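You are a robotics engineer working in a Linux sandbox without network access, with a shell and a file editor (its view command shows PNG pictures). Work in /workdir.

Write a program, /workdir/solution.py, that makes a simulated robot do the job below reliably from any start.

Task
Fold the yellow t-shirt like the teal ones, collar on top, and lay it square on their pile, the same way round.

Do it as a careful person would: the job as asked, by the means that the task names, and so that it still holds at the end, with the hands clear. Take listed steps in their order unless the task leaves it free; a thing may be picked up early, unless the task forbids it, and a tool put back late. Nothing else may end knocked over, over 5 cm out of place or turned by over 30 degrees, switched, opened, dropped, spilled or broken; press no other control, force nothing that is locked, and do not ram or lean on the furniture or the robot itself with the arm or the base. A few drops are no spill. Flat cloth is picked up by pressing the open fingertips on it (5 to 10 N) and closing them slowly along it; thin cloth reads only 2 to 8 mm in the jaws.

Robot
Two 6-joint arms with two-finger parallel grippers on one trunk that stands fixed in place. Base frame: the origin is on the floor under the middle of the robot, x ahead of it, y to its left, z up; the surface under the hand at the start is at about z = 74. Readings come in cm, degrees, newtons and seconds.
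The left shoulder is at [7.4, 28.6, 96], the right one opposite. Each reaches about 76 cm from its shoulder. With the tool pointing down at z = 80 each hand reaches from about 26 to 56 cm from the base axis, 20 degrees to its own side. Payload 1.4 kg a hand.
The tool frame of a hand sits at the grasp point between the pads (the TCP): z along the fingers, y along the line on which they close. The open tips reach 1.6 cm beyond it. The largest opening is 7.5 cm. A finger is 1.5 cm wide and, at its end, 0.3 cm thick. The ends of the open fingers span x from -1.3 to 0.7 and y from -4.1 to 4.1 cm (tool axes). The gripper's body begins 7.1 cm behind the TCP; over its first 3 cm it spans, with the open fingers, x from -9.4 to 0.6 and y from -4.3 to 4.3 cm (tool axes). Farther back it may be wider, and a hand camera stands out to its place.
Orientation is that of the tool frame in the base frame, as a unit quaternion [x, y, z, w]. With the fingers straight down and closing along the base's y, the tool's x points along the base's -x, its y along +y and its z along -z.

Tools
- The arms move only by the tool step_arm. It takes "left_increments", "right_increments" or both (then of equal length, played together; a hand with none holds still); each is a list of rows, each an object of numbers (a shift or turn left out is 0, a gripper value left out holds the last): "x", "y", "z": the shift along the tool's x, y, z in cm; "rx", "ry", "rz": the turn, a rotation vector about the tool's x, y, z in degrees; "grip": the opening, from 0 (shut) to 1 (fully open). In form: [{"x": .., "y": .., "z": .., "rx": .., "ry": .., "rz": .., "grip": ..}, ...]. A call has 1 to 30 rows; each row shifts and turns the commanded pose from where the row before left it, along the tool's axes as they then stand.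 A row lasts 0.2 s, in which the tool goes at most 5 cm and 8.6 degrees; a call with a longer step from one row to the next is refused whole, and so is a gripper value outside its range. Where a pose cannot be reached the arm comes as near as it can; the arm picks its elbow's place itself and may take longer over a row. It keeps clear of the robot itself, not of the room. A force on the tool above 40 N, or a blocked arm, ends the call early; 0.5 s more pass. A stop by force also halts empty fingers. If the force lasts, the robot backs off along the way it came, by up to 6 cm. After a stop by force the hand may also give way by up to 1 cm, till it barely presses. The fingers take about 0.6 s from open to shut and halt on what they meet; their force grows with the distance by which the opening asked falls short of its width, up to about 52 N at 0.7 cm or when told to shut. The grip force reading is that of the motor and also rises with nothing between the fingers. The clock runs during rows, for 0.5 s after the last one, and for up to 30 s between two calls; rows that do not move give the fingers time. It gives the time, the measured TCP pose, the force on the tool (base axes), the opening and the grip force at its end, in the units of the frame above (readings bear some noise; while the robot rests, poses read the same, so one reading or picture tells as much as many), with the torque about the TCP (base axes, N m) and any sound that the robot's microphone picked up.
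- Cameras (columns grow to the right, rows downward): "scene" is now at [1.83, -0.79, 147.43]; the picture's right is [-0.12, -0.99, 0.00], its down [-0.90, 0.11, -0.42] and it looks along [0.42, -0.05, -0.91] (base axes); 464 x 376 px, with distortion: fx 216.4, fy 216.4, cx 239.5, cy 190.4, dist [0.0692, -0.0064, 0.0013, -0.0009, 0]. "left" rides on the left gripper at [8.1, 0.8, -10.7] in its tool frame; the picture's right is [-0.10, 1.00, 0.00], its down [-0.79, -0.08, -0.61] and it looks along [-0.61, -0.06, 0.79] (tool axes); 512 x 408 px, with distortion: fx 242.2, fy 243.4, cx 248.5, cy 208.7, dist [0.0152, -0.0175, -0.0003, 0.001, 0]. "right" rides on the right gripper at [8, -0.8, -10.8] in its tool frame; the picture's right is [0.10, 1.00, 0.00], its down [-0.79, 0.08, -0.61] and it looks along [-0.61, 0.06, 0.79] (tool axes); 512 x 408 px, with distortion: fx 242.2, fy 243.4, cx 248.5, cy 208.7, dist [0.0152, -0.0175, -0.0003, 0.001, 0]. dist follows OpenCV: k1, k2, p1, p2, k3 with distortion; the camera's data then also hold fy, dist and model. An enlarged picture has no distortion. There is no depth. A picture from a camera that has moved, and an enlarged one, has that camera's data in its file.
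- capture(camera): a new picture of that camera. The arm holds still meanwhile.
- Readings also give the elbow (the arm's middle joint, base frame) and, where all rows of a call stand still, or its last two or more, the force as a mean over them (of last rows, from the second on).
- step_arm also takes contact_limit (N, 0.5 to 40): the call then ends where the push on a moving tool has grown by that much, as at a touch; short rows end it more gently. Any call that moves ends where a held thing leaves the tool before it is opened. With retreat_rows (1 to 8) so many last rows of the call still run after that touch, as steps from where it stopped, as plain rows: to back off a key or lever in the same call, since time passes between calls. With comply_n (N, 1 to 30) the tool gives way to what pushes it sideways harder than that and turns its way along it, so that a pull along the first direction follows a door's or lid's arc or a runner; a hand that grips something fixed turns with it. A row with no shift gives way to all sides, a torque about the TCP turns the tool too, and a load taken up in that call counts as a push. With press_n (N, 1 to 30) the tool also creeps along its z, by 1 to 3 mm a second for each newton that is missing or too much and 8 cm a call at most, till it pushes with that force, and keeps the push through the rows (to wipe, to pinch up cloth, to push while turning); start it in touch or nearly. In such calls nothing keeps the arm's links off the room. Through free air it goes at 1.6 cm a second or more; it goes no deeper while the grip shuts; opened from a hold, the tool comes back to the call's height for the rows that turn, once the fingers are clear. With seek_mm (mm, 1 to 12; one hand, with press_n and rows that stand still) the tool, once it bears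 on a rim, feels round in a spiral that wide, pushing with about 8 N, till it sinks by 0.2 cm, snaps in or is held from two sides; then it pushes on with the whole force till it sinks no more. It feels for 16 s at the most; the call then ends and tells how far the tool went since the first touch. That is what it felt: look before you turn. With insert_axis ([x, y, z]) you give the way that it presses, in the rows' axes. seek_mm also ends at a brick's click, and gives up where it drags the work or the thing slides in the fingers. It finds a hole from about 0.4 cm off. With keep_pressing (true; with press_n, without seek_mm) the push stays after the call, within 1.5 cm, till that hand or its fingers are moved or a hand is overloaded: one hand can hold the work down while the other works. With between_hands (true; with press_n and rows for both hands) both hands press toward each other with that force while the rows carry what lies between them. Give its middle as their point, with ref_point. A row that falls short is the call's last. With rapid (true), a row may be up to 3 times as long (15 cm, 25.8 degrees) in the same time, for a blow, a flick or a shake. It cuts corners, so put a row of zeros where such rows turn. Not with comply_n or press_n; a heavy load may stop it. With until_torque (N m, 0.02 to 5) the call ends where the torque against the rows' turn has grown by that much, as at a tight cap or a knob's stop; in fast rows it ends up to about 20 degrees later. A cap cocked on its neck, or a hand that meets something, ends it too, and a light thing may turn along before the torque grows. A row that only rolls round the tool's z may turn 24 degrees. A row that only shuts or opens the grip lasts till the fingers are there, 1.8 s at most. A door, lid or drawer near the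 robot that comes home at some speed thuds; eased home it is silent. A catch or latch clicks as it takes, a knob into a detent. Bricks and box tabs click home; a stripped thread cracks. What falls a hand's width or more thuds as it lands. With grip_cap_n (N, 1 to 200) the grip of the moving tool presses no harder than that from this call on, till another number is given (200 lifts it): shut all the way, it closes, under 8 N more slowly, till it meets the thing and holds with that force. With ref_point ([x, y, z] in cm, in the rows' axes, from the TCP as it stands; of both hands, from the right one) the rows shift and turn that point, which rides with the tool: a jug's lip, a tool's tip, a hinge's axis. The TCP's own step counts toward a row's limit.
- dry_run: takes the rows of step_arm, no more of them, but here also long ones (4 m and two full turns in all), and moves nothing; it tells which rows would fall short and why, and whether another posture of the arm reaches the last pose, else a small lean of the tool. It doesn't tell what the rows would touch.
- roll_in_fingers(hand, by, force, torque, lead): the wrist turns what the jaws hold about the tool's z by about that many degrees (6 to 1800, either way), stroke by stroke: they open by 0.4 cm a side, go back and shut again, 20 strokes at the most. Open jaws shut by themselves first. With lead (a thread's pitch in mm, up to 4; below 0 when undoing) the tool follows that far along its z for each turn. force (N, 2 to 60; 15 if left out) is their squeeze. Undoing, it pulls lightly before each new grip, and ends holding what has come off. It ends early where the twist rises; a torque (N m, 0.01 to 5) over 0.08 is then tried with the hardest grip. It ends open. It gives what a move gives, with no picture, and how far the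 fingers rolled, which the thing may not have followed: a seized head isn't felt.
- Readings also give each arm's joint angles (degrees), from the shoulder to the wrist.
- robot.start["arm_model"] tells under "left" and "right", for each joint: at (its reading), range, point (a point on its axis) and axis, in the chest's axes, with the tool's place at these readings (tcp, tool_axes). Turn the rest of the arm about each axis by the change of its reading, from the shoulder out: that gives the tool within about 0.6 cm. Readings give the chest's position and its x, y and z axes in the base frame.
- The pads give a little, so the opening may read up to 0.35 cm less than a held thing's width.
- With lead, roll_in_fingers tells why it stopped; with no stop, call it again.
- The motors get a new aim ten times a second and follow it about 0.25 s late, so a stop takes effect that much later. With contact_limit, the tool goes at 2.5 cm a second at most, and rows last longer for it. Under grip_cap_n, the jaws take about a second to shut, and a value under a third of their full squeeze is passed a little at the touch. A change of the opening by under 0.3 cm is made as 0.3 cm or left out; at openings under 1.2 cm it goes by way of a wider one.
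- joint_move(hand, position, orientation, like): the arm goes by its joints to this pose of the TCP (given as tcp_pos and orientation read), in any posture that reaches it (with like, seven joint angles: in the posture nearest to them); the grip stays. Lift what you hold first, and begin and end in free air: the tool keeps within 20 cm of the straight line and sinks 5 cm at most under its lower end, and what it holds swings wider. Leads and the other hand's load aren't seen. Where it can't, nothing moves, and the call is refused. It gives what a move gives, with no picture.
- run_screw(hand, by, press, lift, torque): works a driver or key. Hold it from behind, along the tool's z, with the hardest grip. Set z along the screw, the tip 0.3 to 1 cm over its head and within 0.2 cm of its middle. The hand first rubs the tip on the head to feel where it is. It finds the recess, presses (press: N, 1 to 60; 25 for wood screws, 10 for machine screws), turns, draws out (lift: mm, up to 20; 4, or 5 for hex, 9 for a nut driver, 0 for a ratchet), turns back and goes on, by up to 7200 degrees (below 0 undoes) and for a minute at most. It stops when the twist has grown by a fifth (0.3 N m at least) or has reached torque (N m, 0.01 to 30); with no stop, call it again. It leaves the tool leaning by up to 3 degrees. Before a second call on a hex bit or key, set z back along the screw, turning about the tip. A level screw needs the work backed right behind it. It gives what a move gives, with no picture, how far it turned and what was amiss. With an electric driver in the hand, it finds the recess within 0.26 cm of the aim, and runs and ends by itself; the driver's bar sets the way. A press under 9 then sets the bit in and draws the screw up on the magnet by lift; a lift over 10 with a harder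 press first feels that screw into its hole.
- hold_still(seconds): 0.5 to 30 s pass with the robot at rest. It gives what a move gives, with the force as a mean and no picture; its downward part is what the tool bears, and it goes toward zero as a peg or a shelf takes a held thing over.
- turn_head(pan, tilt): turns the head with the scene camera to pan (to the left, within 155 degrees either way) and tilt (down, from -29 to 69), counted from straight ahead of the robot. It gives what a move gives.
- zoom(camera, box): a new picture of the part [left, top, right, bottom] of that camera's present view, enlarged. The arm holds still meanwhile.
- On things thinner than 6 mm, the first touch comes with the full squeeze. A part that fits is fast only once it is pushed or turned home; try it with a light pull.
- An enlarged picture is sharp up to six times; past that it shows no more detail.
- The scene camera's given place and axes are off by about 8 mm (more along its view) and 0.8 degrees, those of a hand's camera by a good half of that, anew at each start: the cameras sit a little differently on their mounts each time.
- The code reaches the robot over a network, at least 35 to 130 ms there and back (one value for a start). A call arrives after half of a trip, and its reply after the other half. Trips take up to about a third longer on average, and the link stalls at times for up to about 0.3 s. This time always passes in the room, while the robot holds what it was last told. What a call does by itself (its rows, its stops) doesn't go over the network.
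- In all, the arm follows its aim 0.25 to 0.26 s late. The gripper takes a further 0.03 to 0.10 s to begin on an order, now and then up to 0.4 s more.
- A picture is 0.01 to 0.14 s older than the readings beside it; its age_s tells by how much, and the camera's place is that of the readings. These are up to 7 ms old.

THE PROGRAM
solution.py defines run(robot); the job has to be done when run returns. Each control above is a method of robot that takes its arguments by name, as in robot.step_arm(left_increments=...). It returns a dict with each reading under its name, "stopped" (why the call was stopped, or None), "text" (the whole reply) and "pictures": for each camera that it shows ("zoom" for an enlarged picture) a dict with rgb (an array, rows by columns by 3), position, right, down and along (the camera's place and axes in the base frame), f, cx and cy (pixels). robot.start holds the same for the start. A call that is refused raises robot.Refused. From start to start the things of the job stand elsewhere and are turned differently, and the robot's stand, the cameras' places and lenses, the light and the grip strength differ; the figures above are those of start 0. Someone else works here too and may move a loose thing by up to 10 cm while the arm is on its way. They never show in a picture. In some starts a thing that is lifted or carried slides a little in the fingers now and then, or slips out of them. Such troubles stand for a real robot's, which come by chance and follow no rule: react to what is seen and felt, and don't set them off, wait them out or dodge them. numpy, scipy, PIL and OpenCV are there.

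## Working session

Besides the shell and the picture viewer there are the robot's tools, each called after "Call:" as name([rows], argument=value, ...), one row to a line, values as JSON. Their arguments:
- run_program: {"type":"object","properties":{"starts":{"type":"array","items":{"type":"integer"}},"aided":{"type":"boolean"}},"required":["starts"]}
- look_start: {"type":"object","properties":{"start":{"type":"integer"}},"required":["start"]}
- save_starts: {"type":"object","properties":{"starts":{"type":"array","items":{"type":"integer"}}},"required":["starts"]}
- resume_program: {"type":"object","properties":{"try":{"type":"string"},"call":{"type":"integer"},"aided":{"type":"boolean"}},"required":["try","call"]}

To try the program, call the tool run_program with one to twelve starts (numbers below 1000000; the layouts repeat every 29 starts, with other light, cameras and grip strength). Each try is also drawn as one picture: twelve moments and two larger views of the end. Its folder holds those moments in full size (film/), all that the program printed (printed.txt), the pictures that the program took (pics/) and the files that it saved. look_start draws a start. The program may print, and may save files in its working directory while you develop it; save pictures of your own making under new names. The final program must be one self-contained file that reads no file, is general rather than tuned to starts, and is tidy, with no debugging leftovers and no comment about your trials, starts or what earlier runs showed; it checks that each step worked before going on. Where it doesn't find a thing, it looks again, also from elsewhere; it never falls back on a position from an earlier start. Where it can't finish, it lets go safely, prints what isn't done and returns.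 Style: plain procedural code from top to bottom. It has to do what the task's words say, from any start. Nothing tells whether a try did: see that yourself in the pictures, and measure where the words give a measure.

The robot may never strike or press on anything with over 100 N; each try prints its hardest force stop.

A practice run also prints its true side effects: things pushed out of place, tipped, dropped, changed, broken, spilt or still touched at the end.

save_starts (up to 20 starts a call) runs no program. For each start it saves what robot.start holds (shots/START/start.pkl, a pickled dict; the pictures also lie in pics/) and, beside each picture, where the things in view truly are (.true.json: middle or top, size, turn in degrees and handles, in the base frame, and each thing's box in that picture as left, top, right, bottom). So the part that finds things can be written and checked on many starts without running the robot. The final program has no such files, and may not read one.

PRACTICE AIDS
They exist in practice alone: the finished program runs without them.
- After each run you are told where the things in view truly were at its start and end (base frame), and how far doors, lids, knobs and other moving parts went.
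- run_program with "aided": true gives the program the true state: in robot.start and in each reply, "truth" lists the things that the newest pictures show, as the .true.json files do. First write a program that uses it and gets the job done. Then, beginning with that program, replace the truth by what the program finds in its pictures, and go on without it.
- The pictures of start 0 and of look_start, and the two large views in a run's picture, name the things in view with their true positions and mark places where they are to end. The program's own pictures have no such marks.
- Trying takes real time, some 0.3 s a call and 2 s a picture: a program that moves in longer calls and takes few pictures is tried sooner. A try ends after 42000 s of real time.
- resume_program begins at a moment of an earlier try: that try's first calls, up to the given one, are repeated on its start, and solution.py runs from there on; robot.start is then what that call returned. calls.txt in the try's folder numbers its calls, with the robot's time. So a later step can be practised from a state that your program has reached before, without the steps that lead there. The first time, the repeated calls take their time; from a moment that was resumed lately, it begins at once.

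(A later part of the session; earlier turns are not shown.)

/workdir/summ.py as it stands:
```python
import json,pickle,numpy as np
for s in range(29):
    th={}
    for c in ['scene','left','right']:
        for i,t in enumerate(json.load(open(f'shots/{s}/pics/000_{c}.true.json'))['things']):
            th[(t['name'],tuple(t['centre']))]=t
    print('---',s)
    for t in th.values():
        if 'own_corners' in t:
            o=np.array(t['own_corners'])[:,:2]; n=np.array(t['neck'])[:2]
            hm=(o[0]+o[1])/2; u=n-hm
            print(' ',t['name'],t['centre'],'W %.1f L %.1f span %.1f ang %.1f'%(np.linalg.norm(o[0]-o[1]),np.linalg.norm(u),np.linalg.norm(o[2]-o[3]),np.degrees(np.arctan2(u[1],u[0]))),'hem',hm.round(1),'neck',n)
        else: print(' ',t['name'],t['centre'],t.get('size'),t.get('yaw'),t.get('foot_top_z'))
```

View /workdir/runs/009_start12/film.png

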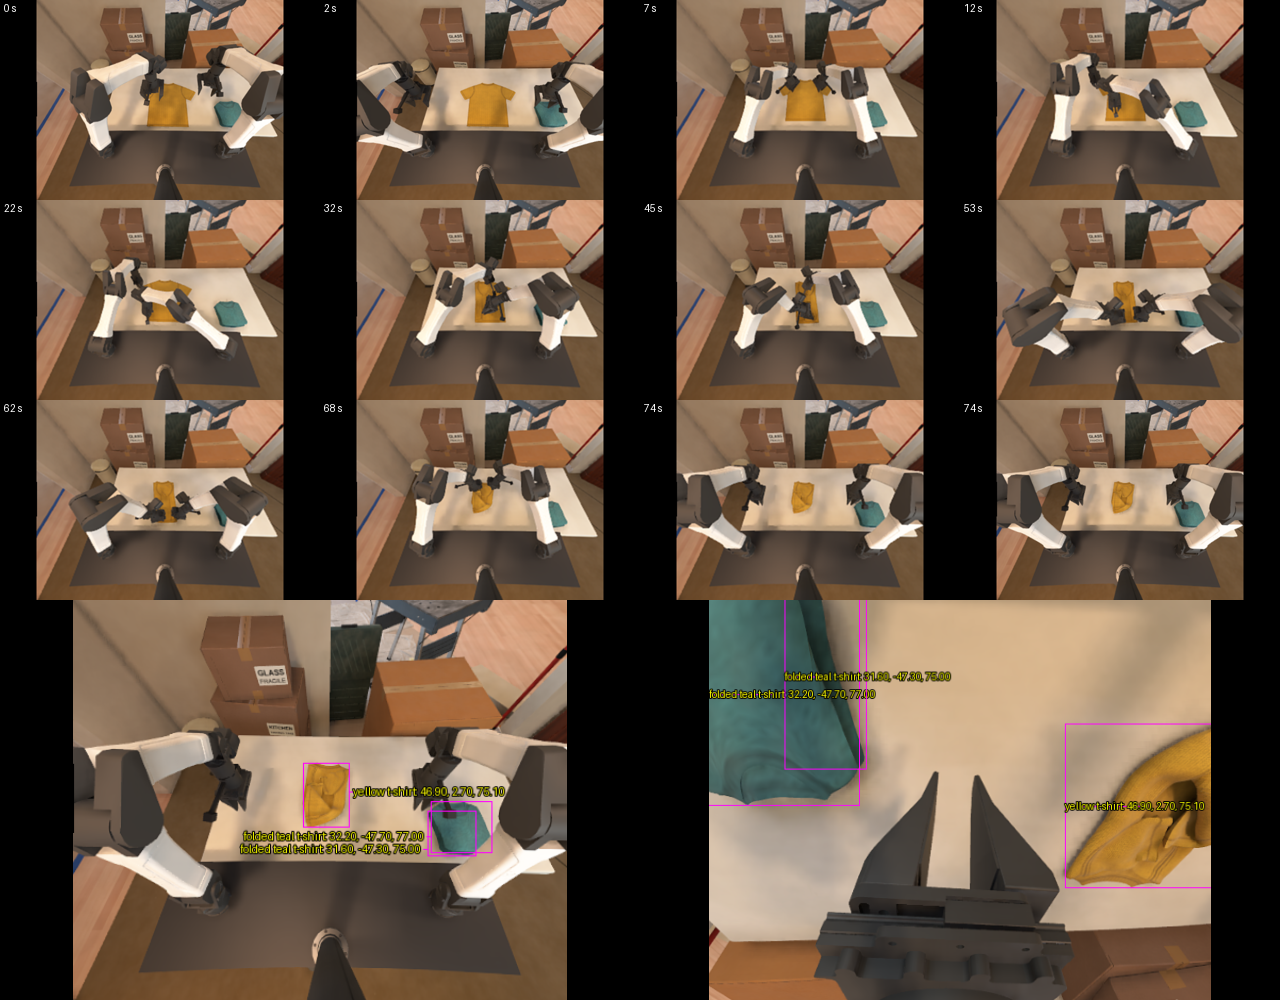

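```bash
cd /workdir; cat runs/009_start12/calls.txt | cut -c1-150; python3 summ.py; cat dev/sheet.py; cat dev/e4.py
```

```text
1 2.0 s step_arm
2 2.1 s zoom
3 2.1 s capture
4 4.3 s step_arm
5 5.7 s step_arm
6 7.3 s step_arm
7 7.3 s capture
8 7.4 s capture
9 8.2 s step_arm
10 10.1 s step_arm
11 10.1 s zoom
12 12.3 s step_arm
13 13.5 s step_arm
14 13.5 s capture
15 13.6 s capture
16 15.2 s step_arm
17 15.3 s capture
18 15.3 s capture
19 21.5 s step_arm
20 21.6 s capture
21 21.6 s capture
22 21.7 s dry_run
23 25.3 s step_arm
24 25.4 s capture
25 25.4 s capture
26 32.3 s step_arm
27 34.7 s step_arm
28 34.8 s zoom
29 36.9 s step_arm
30 38.6 s step_arm
31 38.7 s capture
32 38.8 s capture
33 40.3 s step_arm
34 40.4 s capture
35 40.5 s capture
36 41.9 s step_arm
37 41.9 s capture
38 42.0 s capture
39 42.1 s dry_run
40 45.4 s step_arm
41 45.5 s capture
42 45.6 s capture
43 47.7 s step_arm
44 49.9 s step_arm
45 50.0 s zoom
46 53.1 s step_arm
47 53.9 s step_arm
48 54.0 s capture
49 54.0 s capture
50 55.8 s step_arm
51 55.9 s capture
52 55.9 s capture
53 62.1 s step_arm
54 62.2 s capture
55 62.2 s capture
56 62.3 s dry_run
57 65.3 s step_arm
58 65.4 s zoom
59 65.5 s capture
60 65.5 s capture
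61 68.5 s step_arm
62 68.5 s zoom
63 68.6 s capture
64 68.7 s capture
65 70.9 s step_arm
66 74.0 s step_arm
67 74.1 s zoom
68 74.2 s zoom
--- 0
  yellow t-shirt [38.7, -2.0, 74.2] W 30.0 L 38.6 span 46.0 ang 3.1 hem [18.2 -3.1] neck [56.7 -1. ]
  folded teal t-shirt [31.7, -46.2, 77.0] [18.0, 19.9, 2.0] -122.0 [76.0, 78.1]
  folded teal t-shirt [30.9, -45.1, 75.0] [18.0, 19.9, 2.0] -125.0 [73.7, 76.2]
--- 1
  yellow t-shirt [50.5, 0.8, 74.2] W 30.2 L 38.5 span 46.1 ang -12.4 hem [30.4  5.1] neck [68.1 -3.1]
  folded teal t-shirt [42.3, -39.5, 77.0] [18.0, 19.9, 2.0] -100.0 [76.0, 78.1]
  folded teal t-shirt [41.6, -39.0, 75.0] [18.0, 19.9, 2.0] -102.0 [73.7, 76.2]
--- 2
  yellow t-shirt [41.2, -5.8, 74.2] W 30.1 L 38.5 span 46.1 ang 0.4 hem [20.7 -6. ] neck [59.2 -5.7]
  folded teal t-shirt [36.0, -45.9, 77.0] [18.0, 19.9, 2.0] -106.0 [76.0, 78.1]
  folded teal t-shirt [35.2, -45.4, 75.0] [18.0, 19.9, 2.0] -109.0 [73.7, 76.2]
--- 3
  yellow t-shirt [41.1, 6.2, 74.2] W 30.2 L 38.5 span 46.1 ang -4.3 hem [20.6  7.8] neck [59.   4.9]
  folded teal t-shirt [33.9, -37.9, 77.0] [18.0, 19.9, 2.0] -111.0 [76.0, 78.1]
  folded teal t-shirt [33.1, -37.3, 75.0] [18.0, 19.9, 2.0] -114.0 [73.7, 76.2]
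--- 4
  yellow t-shirt [41.0, 9.3, 74.2] W 30.1 L 38.5 span 46.0 ang -5.8 hem [20.6 11.4] neck [58.9  7.5]
  folded teal t-shirt [33.3, -35.0, 77.0] [18.0, 19.9, 2.0] -92.0 [76.0, 78.1]
  folded teal t-shirt [32.7, -34.6, 75.0] [18.0, 19.9, 2.0] -95.0 [73.7, 76.2]
--- 5
  yellow t-shirt [41.9, -0.3, 74.2] W 30.1 L 38.6 span 46.1 ang -14.6 hem [22.   4.8] neck [59.3 -4.9]
  folded teal t-shirt [31.3, -44.4, 77.0] [18.0, 19.9, 2.0] -92.0 [76.0, 78.1]
  folded teal t-shirt [30.7, -44.0, 75.0] [18.0, 19.9, 2.0] -95.0 [73.7, 76.2]
--- 6
  yellow t-shirt [50.0, -5.0, 74.2] W 30.0 L 38.5 span 46.1 ang -9.9 hem [29.8 -1.5] neck [67.7 -8.1]
  folded teal t-shirt [44.4, -46.3, 77.0] [18.0, 19.9, 2.0] -61.0 [76.0, 78.1]
  folded teal t-shirt [43.5, -46.2, 75.0] [18.0, 19.9, 2.0] -63.0 [73.7, 76.2]
--- 7
  yellow t-shirt [45.2, 4.6, 74.2] W 30.1 L 38.6 span 46.0 ang -13.4 hem [25.2  9.4] neck [62.7  0.4]
  folded teal t-shirt [34.1, -33.6, 77.0] [18.0, 19.9, 2.0] -83.0 [76.0, 78.1]
  folded teal t-shirt [33.5, -32.9, 75.0] [18.0, 19.9, 2.0] -85.0 [73.7, 76.2]
--- 8
  yellow t-shirt [52.4, 12.9, 74.2] W 30.1 L 38.6 span 46.0 ang -6.8 hem [32.  15.4] neck [70.3 10.8]
  folded teal t-shirt [46.3, -34.0, 77.0] [18.0, 19.9, 2.0] -105.0 [76.0, 78.1]
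  folded teal t-shirt [45.5, -33.4, 75.0] [18.0, 19.9, 2.0] -108.0 [73.7, 76.2]
--- 9
  yellow t-shirt [38.0, 7.5, 74.2] W 30.0 L 38.6 span 46.0 ang -3.0 hem [17.5  8.5] neck [56.   6.5]
  folded teal t-shirt [36.9, -34.3, 77.0] [18.0, 19.9, 2.0] -96.0 [76.0, 78.1]
  folded teal t-shirt [36.2, -33.7, 75.0] [18.0, 19.9, 2.0] -99.0 [73.7, 76.2]
--- 10
  yellow t-shirt [42.3, -2.4, 74.2] W 30.2 L 38.6 span 46.1 ang -3.3 hem [21.8 -1.2] neck [60.3 -3.5]
  folded teal t-shirt [26.2, -49.6, 77.0] [18.0, 19.9, 2.0] -89.0 [76.0, 78.1]
  folded teal t-shirt [25.7, -49.1, 75.0] [18.0, 19.9, 2.0] -92.0 [73.7, 76.2]
--- 11
  yellow t-shirt [52.8, 6.9, 74.2] W 30.1 L 38.5 span 46.1 ang 3.2 hem [32.4  5.8] neck [70.8  7.9]
  folded teal t-shirt [48.8, -38.6, 77.0] [18.0, 19.9, 2.0] -93.0 [76.0, 78.1]
--- 12
  yellow t-shirt [42.2, -2.3, 74.2] W 30.2 L 38.6 span 46.1 ang -0.6 hem [21.6 -2.1] neck [60.2 -2.5]
  folded teal t-shirt [32.2, -47.7, 77.0] [18.0, 19.9, 2.0] -86.0 [76.0, 78.1]
  folded teal t-shirt [31.6, -47.3, 75.0] [18.0, 19.9, 2.0] -89.0 [73.7, 76.2]
--- 13
  yellow t-shirt [39.5, -7.4, 74.2] W 30.1 L 38.5 span 46.0 ang -4.3 hem [19.  -5.8] neck [57.4 -8.7]
  folded teal t-shirt [38.1, -48.0, 77.0] [18.0, 19.9, 2.0] -60.0 [76.0, 78.1]
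  folded teal t-shirt [37.2, -47.9, 75.0] [18.0, 19.9, 2.0] -63.0 [73.7, 76.2]
--- 14
  yellow t-shirt [40.2, -8.7, 74.2] W 30.1 L 38.5 span 46.0 ang -9.6 hem [20.  -5.3] neck [ 57.9 -11.7]
  folded teal t-shirt [28.5, -54.8, 77.0] [18.0, 19.9, 2.0] -85.0 [76.0, 78.1]
  folded teal t-shirt [27.9, -54.3, 75.0] [18.0, 19.9, 2.0] -88.0 [73.7, 76.2]
--- 15
  yellow t-shirt [39.2, -10.5, 74.2] W 30.2 L 38.4 span 46.1 ang -3.7 hem [18.8 -9.2] neck [ 57.1 -11.7]
  folded teal t-shirt [38.3, -50.9, 77.0] [18.0, 19.9, 2.0] -98.0 [76.0, 78.1]
  folded teal t-shirt [37.6, -50.4, 75.0] [18.0, 19.9, 2.0] -100.0 [73.7, 76.2]
--- 16
  yellow t-shirt [46.6, 10.6, 74.2] W 30.1 L 38.5 span 46.0 ang -18.3 hem [27.2 17. ] neck [63.8  4.9]
  folded teal t-shirt [44.8, -32.7, 77.0] [18.0, 19.9, 2.0] -126.0 [76.0, 78.1]
  folded teal t-shirt [43.9, -31.6, 75.0] [18.0, 19.9, 2.0] -129.0 [73.7, 76.2]
--- 17
  yellow t-shirt [40.9, 6.9, 74.2] W 30.1 L 38.5 span 46.0 ang -8.4 hem [20.6  9.9] neck [58.7  4.3]
  folded teal t-shirt [31.1, -40.5, 77.0] [18.0, 19.9, 2.0] -96.0 [76.0, 78.1]
  folded teal t-shirt [30.4, -40.0, 75.0] [18.0, 19.9, 2.0] -98.0 [73.7, 76.2]
--- 18
  yellow t-shirt [41.9, 11.3, 74.2] W 30.1 L 38.5 span 46.0 ang -4.3 hem [21.5 12.9] neck [59.8 10. ]
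  folded teal t-shirt [41.1, -35.2, 77.0] [18.0, 19.9, 2.0] -88.0 [76.0, 78.1]
  folded teal t-shirt [40.6, -34.8, 75.0] [18.0, 19.9, 2.0] -90.0 [73.7, 76.2]
--- 19
  yellow t-shirt [42.5, -0.5, 74.2] W 30.1 L 38.5 span 46.0 ang -1.9 hem [22.   0.1] neck [60.5 -1.1]
  folded teal t-shirt [39.1, -49.9, 77.0] [18.0, 19.9, 2.0] -77.0 [76.0, 78.1]
  folded teal t-shirt [38.4, -49.2, 75.0] [18.0, 19.9, 2.0] -80.0 [73.7, 76.2]
--- 20
  yellow t-shirt [39.4, -6.8, 74.2] W 30.2 L 38.5 span 46.0 ang -8.0 hem [19.1 -3.9] neck [57.2 -9.3]
  folded teal t-shirt [37.5, -55.7, 77.0] [18.0, 19.9, 2.0] -120.0 [76.0, 78.1]
  folded teal t-shirt [36.7, -54.7, 75.0] [18.0, 19.9, 2.0] -122.0 [73.7, 76.2]
--- 21
  yellow t-shirt [39.1, -7.9, 74.2] W 30.1 L 38.5 span 46.0 ang 2.6 hem [18.6 -8.8] neck [57.1 -7.1]
  folded teal t-shirt [28.8, -51.5, 77.0] [18.0, 19.9, 2.0] -85.0 [76.0, 78.1]
  folded teal t-shirt [28.2, -51.0, 75.0] [18.0, 19.9, 2.0] -88.0 [73.7, 76.2]
--- 22
  yellow t-shirt [39.4, 7.5, 74.2] W 30.1 L 38.4 span 46.0 ang -9.5 hem [19.2 10.8] neck [57.1  4.5]
  folded teal t-shirt [27.2, -39.6, 77.0] [18.0, 19.9, 2.0] -95.0 [76.0, 78.1]
  folded teal t-shirt [26.5, -39.1, 75.0] [18.0, 19.9, 2.0] -98.0 [73.7, 76.2]
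--- 23
  yellow t-shirt [40.9, 0.1, 74.2] W 30.2 L 38.5 span 46.1 ang -10.2 hem [20.7  3.8] neck [58.6 -3.1]
  folded teal t-shirt [27.0, -42.8, 77.0] [18.0, 19.9, 2.0] -93.0 [76.0, 78.1]
  folded teal t-shirt [26.4, -42.3, 75.0] [18.0, 19.9, 2.0] -96.0 [73.7, 76.2]
--- 24
  yellow t-shirt [38.7, 7.2, 74.2] W 30.1 L 38.5 span 46.0 ang 5.8 hem [18.3  5.2] neck [56.6  9.1]
  folded teal t-shirt [31.6, -41.0, 77.0] [18.0, 19.9, 2.0] -85.0 [76.0, 78.1]
  folded teal t-shirt [31.0, -40.4, 75.0] [18.0, 19.9, 2.0] -87.0 [73.7, 76.2]
--- 25
  yellow t-shirt [51.4, 8.6, 74.2] W 30.1 L 38.5 span 46.0 ang -4.6 hem [31.  10.3] neck [69.3  7.2]
  folded teal t-shirt [44.9, -40.9, 77.0] [18.0, 19.9, 2.0] -73.0 [76.0, 78.1]
  folded teal t-shirt [44.1, -40.2, 75.0] [18.0, 19.9, 2.0] -75.0 [73.7, 76.2]
--- 26
  yellow t-shirt [40.6, 8.9, 74.2] W 30.1 L 38.5 span 46.1 ang 12.5 hem [20.6  4.5] neck [58.1 12.8]
  folded teal t-shirt [26.3, -28.8, 77.0] [18.0, 19.9, 2.0] -87.0 [76.0, 78.1]
  folded teal t-shirt [25.7, -28.3, 75.0] [18.0, 19.9, 2.0] -90.0 [73.7, 76.2]
--- 27
  yellow t-shirt [43.2, 0.5, 74.2] W 30.1 L 38.6 span 46.0 ang 0.7 hem [22.6  0.2] neck [61.2  0.7]
--- 28
  yellow t-shirt [40.1, 0.4, 74.2] W 30.1 L 38.5 span 46.0 ang -8.4 hem [19.8  3.4] neck [57.9 -2.2]
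  folded teal t-shirt [30.4, -46.1, 77.0] [18.0, 19.9, 2.0] -116.0 [76.0, 78.1]
  folded teal t-shirt [29.6, -45.5, 75.0] [18.0, 19.9, 2.0] -119.0 [73.7, 76.2]
import sys,glob
from PIL import Image,ImageDraw
# usage: sheet.py cols run:lo:hi[:kind] ...
cols=int(sys.argv[1]); f=[]
for a in sys.argv[2:]:
    a=a.split(':'); d=sorted(glob.glob('runs/*'+a[0]))[-1]; lo=int(a[1]) if len(a)>1 and a[1] else 1; hi=int(a[2]) if len(a)>2 and a[2] else 9999; k=a[3] if len(a)>3 else ''
    f+=[p for p in sorted(glob.glob(d+'/pics/*'+k+'.png')) if lo<=int(p.split('/')[-1].split('_')[0])<=hi]
w=min(1800//cols,600); h=w*408//512
W=Image.new('RGB',(w*cols,h*((len(f)+cols-1)//cols)))
for i,p in enumerate(f):
    im=Image.open(p).convert('RGB'); s=min(w/im.width,h/im.height)
    im=im.resize((int(im.width*s),int(im.height*s)),Image.LANCZOS); ImageDraw.Draw(im).text((3,3),p[5:].replace('/pics',''),fill=(255,0,0))
    W.paste(im,(w*(i%cols),h*(i//cols)))
W.save('pics/a.png'); print(len(f))
import re
def ok(poses):
    t=S['robot'].dry_run(**{h+'_increments':rows_of(h,p) for h,p in poses.items()})
    if 'first' not in S: S['first']=1; note({k:v for k,v in t.items() if k!='truth'})
    t=t['text']
    return 'ok' if 'every row' in t else re.sub(r'; (no clear|another).*?(\n|$)',' | ',t).replace(' hand would fall short','').replace('the arm would meet','')
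def run(robot):
    init(robot)
    move({'left':([42,28,84],tool(15)),'right':([34,0,82],tool(60))})
    for yaw,lean,tw in [(0,0,0),(0,35,90),(0,50,90),(0,60,90),(20,50,90),(0,50,105),(170,0,0),(170,35,90),(170,50,90),(160,60,90),(90,0,0),(90,30,90),(90,30,0)]:
        lo,hi=14,40; why=''
        for k in range(6):
            x=(lo+hi)/2; R=tool(yaw,lean,tw)
            r=ok({'right':[at([38,5,77],R),at([x,5,75.5],R)]})
            if r=='ok': hi=x
            else: lo=x; why=r
        note('plate',yaw,lean,tw,hi,why)
    for z in (75.5,79,82,85,88):
      for yaw,lean,tw in [(90,0,0),(90,20,180),(0,0,0)]:
        lo,hi=10,30; why=''
        for k in range(5):
            x=(lo+hi)/2; R=tool(yaw,lean,tw)
            r=ok({'right':[at([34,-5,z],R),at([x,-5,z],R)]})
            if r=='ok': hi=x
            else: lo=x; why=r
        note('plate z',z,yaw,lean,tw,hi,why)
    for yaw,lean,tw in [(90,0,0),(90,15,90),(90,28,90),(0,0,0),(0,20,90),(45,0,0),(-60,0,0)]:
        lo,hi=1,17; why=''
        for k in range(5):
            y=(lo+hi)/2
            r=ok({h:[at([32,s*18,79],tool(-s*yaw,lean,-s*tw)),at([32,s*y,75.5],tool(-s*yaw,lean,-s*tw))] for h,s in (('left',1),('right',-1))})
            if r=='ok': hi=y
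            else: lo=y; why=r
        note('pair',yaw,lean,tw,hi,why)
    for yn in (0,170):
      for yf,lf,tf in [(32,32,0),(10,32,-10),(32,25,-35),(-20,30,-20)]:
        lo,hi=18,34; why=''
        for k in range(4):
            d=(lo+hi)/2
            L=[at([28+d,22,78],tool(32))]+[at([28+d,21-23*t,75+9*np.sin(np.pi*t)],slerp(tool(32),tool(yf,lf,tf),t)) for t in (0,.25,.5,.75,1)]
            Rr=[at([30,4,80],tool(yn))]+[at([28,13-7*t,75+3*np.sin(np.pi*t)],slerp(tool(yn),tool(yn,40,90),t)) for t in (0,.25,.5,.75,1)]
            r=ok({'left':L,'right':Rr})
            if 'other arm' not in r: hi=d
            else: lo=d; why=r
        note('fold',yn,yf,lf,tf,hi,why)
```

View /workdir/start0/pics/000_scene.png

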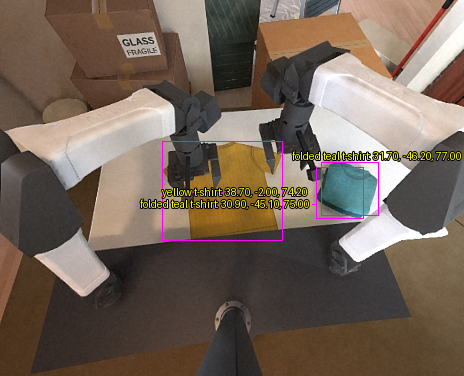

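```bash
cd /workdir; ls runs/009_start12/pics; python3 dev/sheet.py 4 009_start12:51:69; tail -42 runs/009_start12/log.txt | cut -c1-260; grep -h "plate z" runs/*/log.txt | cut -c1-150
```

```text
000_left.json
000_left.png
000_right.json
000_right.png
000_scene.json
000_scene.png
002_zoom.json
002_zoom.png
003_scene.json
003_scene.png
008_left.json
008_left.png
009_right.json
009_right.png
012_zoom.json
012_zoom.png
016_left.json
016_left.png
017_right.json
017_right.png
019_left.json
019_left.png
020_right.json
020_right.png
023_left.json
023_left.png
024_right.json
024_right.png
027_left.json
027_left.png
028_right.json
028_right.png
032_zoom.json
032_zoom.png
036_left.json
036_left.png
037_right.json
037_right.png
039_left.json
039_left.png
040_right.json
040_right.png
042_left.json
042_left.png
043_right.json
043_right.png
047_left.json
047_left.png
048_right.json
048_right.png
051_zoom.json
051_zoom.png
055_left.json
055_left.png
056_right.json
056_right.png
058_left.json
058_left.png
059_right.json
059_right.png
062_left.json
062_left.png
063_right.json
063_right.png
066_zoom.json
066_zoom.png
067_left.json
067_left.png
068_right.json
068_right.png
071_zoom.json
071_zoom.png
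072_left.json
072_left.png
073_right.json
073_right.png
077_zoom.json
077_zoom.png
078_zoom.json
078_zoom.png
10
     > the right forearm leant on something, up to 10 N
  545  32.3 release l [54.01 -4.13 83.65] err [ 0.09  0.35 -0.38] 0.4deg F [-3.5, 2.0, -0.7] gap 1.92 0.2 
  545  32.3 release r [27.99  1.14 83.48] err [ 0.05 -0.28 -0.16] 0.3deg F [0.6, 0.6, -1.5] gap 1.84 0.0 
  552  34.7 move l [33.1  29.22 87.96] err [ 0.1   0.22 -0.04] 0.4deg F [2.3, -0.2, -0.6] gap 1.92 0.0 
  552  34.7 move r [ 33.35 -28.85  88.04] err [0.35 0.15 0.04] 0.4deg F [-0.9, 0.0, -0.3] gap 1.84 0.2 
   truth {'centre': [45.1, -2.8, 74.4], 'top_z': 76.8, 'own_corners': [[24.9, -15.5, 74.2], [26.0, 1.7, 76.7], [55.8, -4.8, 75.8], [55.8, -22.5, 74.2]], 'lies_open': 0.78, 'neck': [62.7, 0.9, 74.2]}
  560  36.9 move r [ 49.9  -20.74  81.47] err [ 0.1  -0.2  -0.13] 0.5deg F [-3.9, -1.6, 0.9] gap 3.04 0.0 
  560  36.9 move l [28.84 -8.57 83.7 ] err [ 0.46 -0.28  0.1 ] 0.4deg F [-1.5, 2.9, -0.2] gap 3.02 0.0 
  571  38.6 move r [ 53.14 -21.45  76.69] err [-0.07 -0.14 -0.21] 0.3deg F [2.4, 0.3, -0.8] gap 3.04 0.1 
  571  38.6 move l [ 26.34 -14.44  76.57] err [-0.44  0.3  -0.33] 0.3deg F [2.3, -3.9, -1.0] gap 3.02 0.0 
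  604  40.3 grip l [ 26.38 -14.54  75.96] err [ 0.04 -0.1  -0.61] 0.2deg F [0.4, 2.0, 7.0] gap 3.02 0.0 
  604  40.3 grip r [ 53.26 -21.44  75.64] err [ 0.05 -0.13 -1.26] 0.3deg F [-0.7, -1.1, 4.7] gap 3.04 0.0 
  634  41.9 close l [ 26.49 -13.65  75.98] err [ 0.08 -0.51  0.52] 1.0deg F [0.9, -1.3, 7.9] gap 0.2 46.7 
  634  41.9 close r [ 53.66 -20.47  75.61] err [-0.21 -0.29  0.31] 0.9deg F [-3.2, -1.8, 6.3] gap 0.2 42.6 
dry  every row is in reach
  696  45.4 arc r [52.55  1.27 77.15] err [ 0.08 -0.27  0.12] 0.4deg F [-0.1, 0.0, 2.0] gap 0.2 42.2 
  696  45.4 arc l [26.82 -5.36 76.64] err [ 0.09 -0.02  0.  ] 0.5deg F [0.8, -1.0, -0.9] gap 0.2 46.1 
  741  47.7 release l [26.57 -2.55 83.3 ] err [-0.07 -0.21 -0.34] 0.2deg F [1.0, 0.3, -0.8] gap 1.9 0.1 
  741  47.7 release r [52.44  4.24 83.61] err [ 0.06 -0.3  -0.42] 0.4deg F [0.0, -0.5, -0.1] gap 1.9 0.1 
  749  49.9 move l [32.93 28.79 88.03] err [-0.07 -0.21  0.03] 0.4deg F [-0.9, 0.3, 0.4] gap 1.9 0.0 
  749  49.9 move r [ 33.05 -29.15  87.49] err [ 0.05 -0.15 -0.51] 0.3deg F [1.6, 0.7, 0.8] gap 1.9 0.0 
   truth {'centre': [44.6, 0.4, 74.7], 'top_z': 76.6, 'own_corners': [[25.6, -4.9, 74.9], [25.5, 1.2, 75.6], [55.3, -3.0, 75.5], [55.0, 3.1, 76.0]], 'lies_open': 0.56, 'neck': [62.1, 2.2, 74.2]}
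   truth {'centre': [44.6, 0.4, 74.7], 'top_z': 76.6, 'own_corners': [[25.6, -4.9, 74.9], [25.5, 1.2, 75.6], [55.3, -3.0, 75.5], [55.0, 3.1, 76.0]], 'lies_open': 0.56, 'neck': [62.1, 2.2, 74.2]}
  758  53.1 move l [23.93  5.7  80.24] err [-0.12  0.15 -0.03] 0.5deg F [-0.1, 0.4, 0.6] gap 3.5 0.0 
  758  53.1 move r [25.65 -9.67 80.85] err [-0.06 -0.28  0.58] 0.4deg F [-0.3, -0.2, 0.6] gap 3.5 0.2 
  764  53.9 move l [23.95  6.1  77.18] err [-0.04  0.05 -0.02] 0.3deg F [-0.4, -0.4, 1.1] gap 3.5 0.0 
  764  53.9 move r [25.95 -9.67 77.14] err [ 0.19  0.23 -0.06] 0.3deg F [-0.2, -0.1, 0.8] gap 3.5 0.1 
  797  55.8 grip l [23.97  5.85 76.38] err [-0.02 -0.2  -0.82] 0.3deg F [-0.2, 0.7, 1.1] gap 3.5 0.1 
  797  55.8 grip r [25.82 -9.3  76.31] err [ 0.06  0.6  -0.89] 0.5deg F [-0.3, -1.1, 0.9] gap 3.5 0.0 
  909  62.1 close l [25.75  5.31 76.01] err [ 0.09 -0.5  -0.4 ] 0.9deg F [-1.0, 1.8, 8.0] gap 0.22 11.4 
  909  62.1 close r [27.39 -8.85 75.82] err [ 0.07  0.34 -0.39] 0.3deg F [0.1, -3.1, 8.7] gap 0.0 3.4 
dry  every row is in reach
  963  65.3 half l [32.89  6.3  93.56] err [-0.19  0.22  0.44] 0.5deg F [-1.3, 0.8, -1.3] gap 0.22 10.8 
  963  65.3 half r [34.9  -8.08 93.53] err [ 0.27 -0.22  0.41] 0.4deg F [-1.5, -0.6, -0.9] gap 0.0 4.3 
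   truth {'centre': [45.1, 2.3, 77.3], 'top_z': 92.7, 'own_corners': [[28.5, 6.8, 77.9], [31.9, 2.4, 90.5], [53.7, -2.9, 75.5], [54.3, 3.2, 76.0]], 'lies_open': 0.42, 'neck': [61.4, 1.1, 74.2]}
  998  68.5 half l [49.63  8.27 78.96] err [-0.26  0.32  0.4 ] 0.8deg F [-2.6, 0.9, 0.3] gap 0.22 10.8 
  998  68.5 half r [51.66 -5.81 79.26] err [0.22 0.18 0.7 ] 0.6deg F [1.6, 0.1, 0.4] gap 0.0 3.3 
 1023  70.9 release l [48.64  7.98 84.91] err [-0.26  0.14  0.35] 0.2deg F [2.2, -0.7, -0.4] gap 2.24 0.0 
 1023  70.9 release r [50.53 -6.19 84.88] err [ 0.09 -0.09  0.32] 0.8deg F [3.2, 1.4, 0.1] gap 2.2 0.1 
 1028  74.0 move l [32.75 29.25 88.26] err [-0.25  0.25  0.26] 0.3deg F [0.6, 0.0, -0.6] gap 2.24 0.2 
 1028  74.0 move r [ 33.14 -29.07  88.61] err [ 0.14 -0.07  0.61] 1.0deg F [0.9, -0.9, -0.7] gap 2.2 0.1 
   truth {'centre': [46.9, 2.7, 75.1], 'top_z': 78.7, 'own_corners': [[34.5, 9.1, 75.1], [50.5, 3.6, 75.8], [53.7, -2.9, 75.5], [54.3, 3.2, 75.9]], 'lies_open': 0.4, 'neck': [61.4, 1.1, 74.2]}
plate z 75.5 90 0 0 22.5 right: row 2 (row 2:  the robot's body; short by 0.9 cm and 0.0 degrees | 
plate z 75.5 90 20 180 20.0 right: row 2 (row 2:  the robot's body; short by 0.6 cm and 0.0 degrees | 
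plate z 75.5 0 0 0 17.5 right: row 2 (row 2:  the robot's body; short by 0.5 cm and 0.0 degrees | 
plate z 79 90 0 0 22.5 right: row 2 (row 2:  the robot's body; short by 0.8 cm and 0.0 degrees | 
plate z 79 90 20 180 20.0 right: row 2 (row 2:  the robot's body; short by 0.9 cm and 0.0 degrees | 
plate z 79 0 0 0 17.5 right: row 2 (row 2:  the robot's body; short by 0.5 cm and 0.0 degrees | 
plate z 82 90 0 0 21.25 right: row 2 (row 2:  the robot's body; short by 0.7 cm and 0.0 degrees | 
plate z 82 90 20 180 20.0 right: row 2 (row 2:  the robot's body; short by 0.9 cm and 0.0 degrees | 
plate z 82 0 0 0 17.5 right: row 2 (row 2:  the robot's body; short by 0.5 cm and 0.0 degrees | 
plate z 85 90 0 0 20.625 right: row 2 (row 2:  the robot's body; short by 0.6 cm and 0.0 degrees | 
plate z 85 90 20 180 13.125 right: row 2 (row 2:  the robot's body; short by 0.4 cm and 0.0 degrees | 
plate z 85 0 0 0 17.5 right: row 2 (row 2:  the robot's body; short by 0.5 cm and 0.0 degrees | 
plate z 88 90 0 0 10.625 
plate z 88 90 20 180 10.625 
plate z 88 0 0 0 10.625 
```

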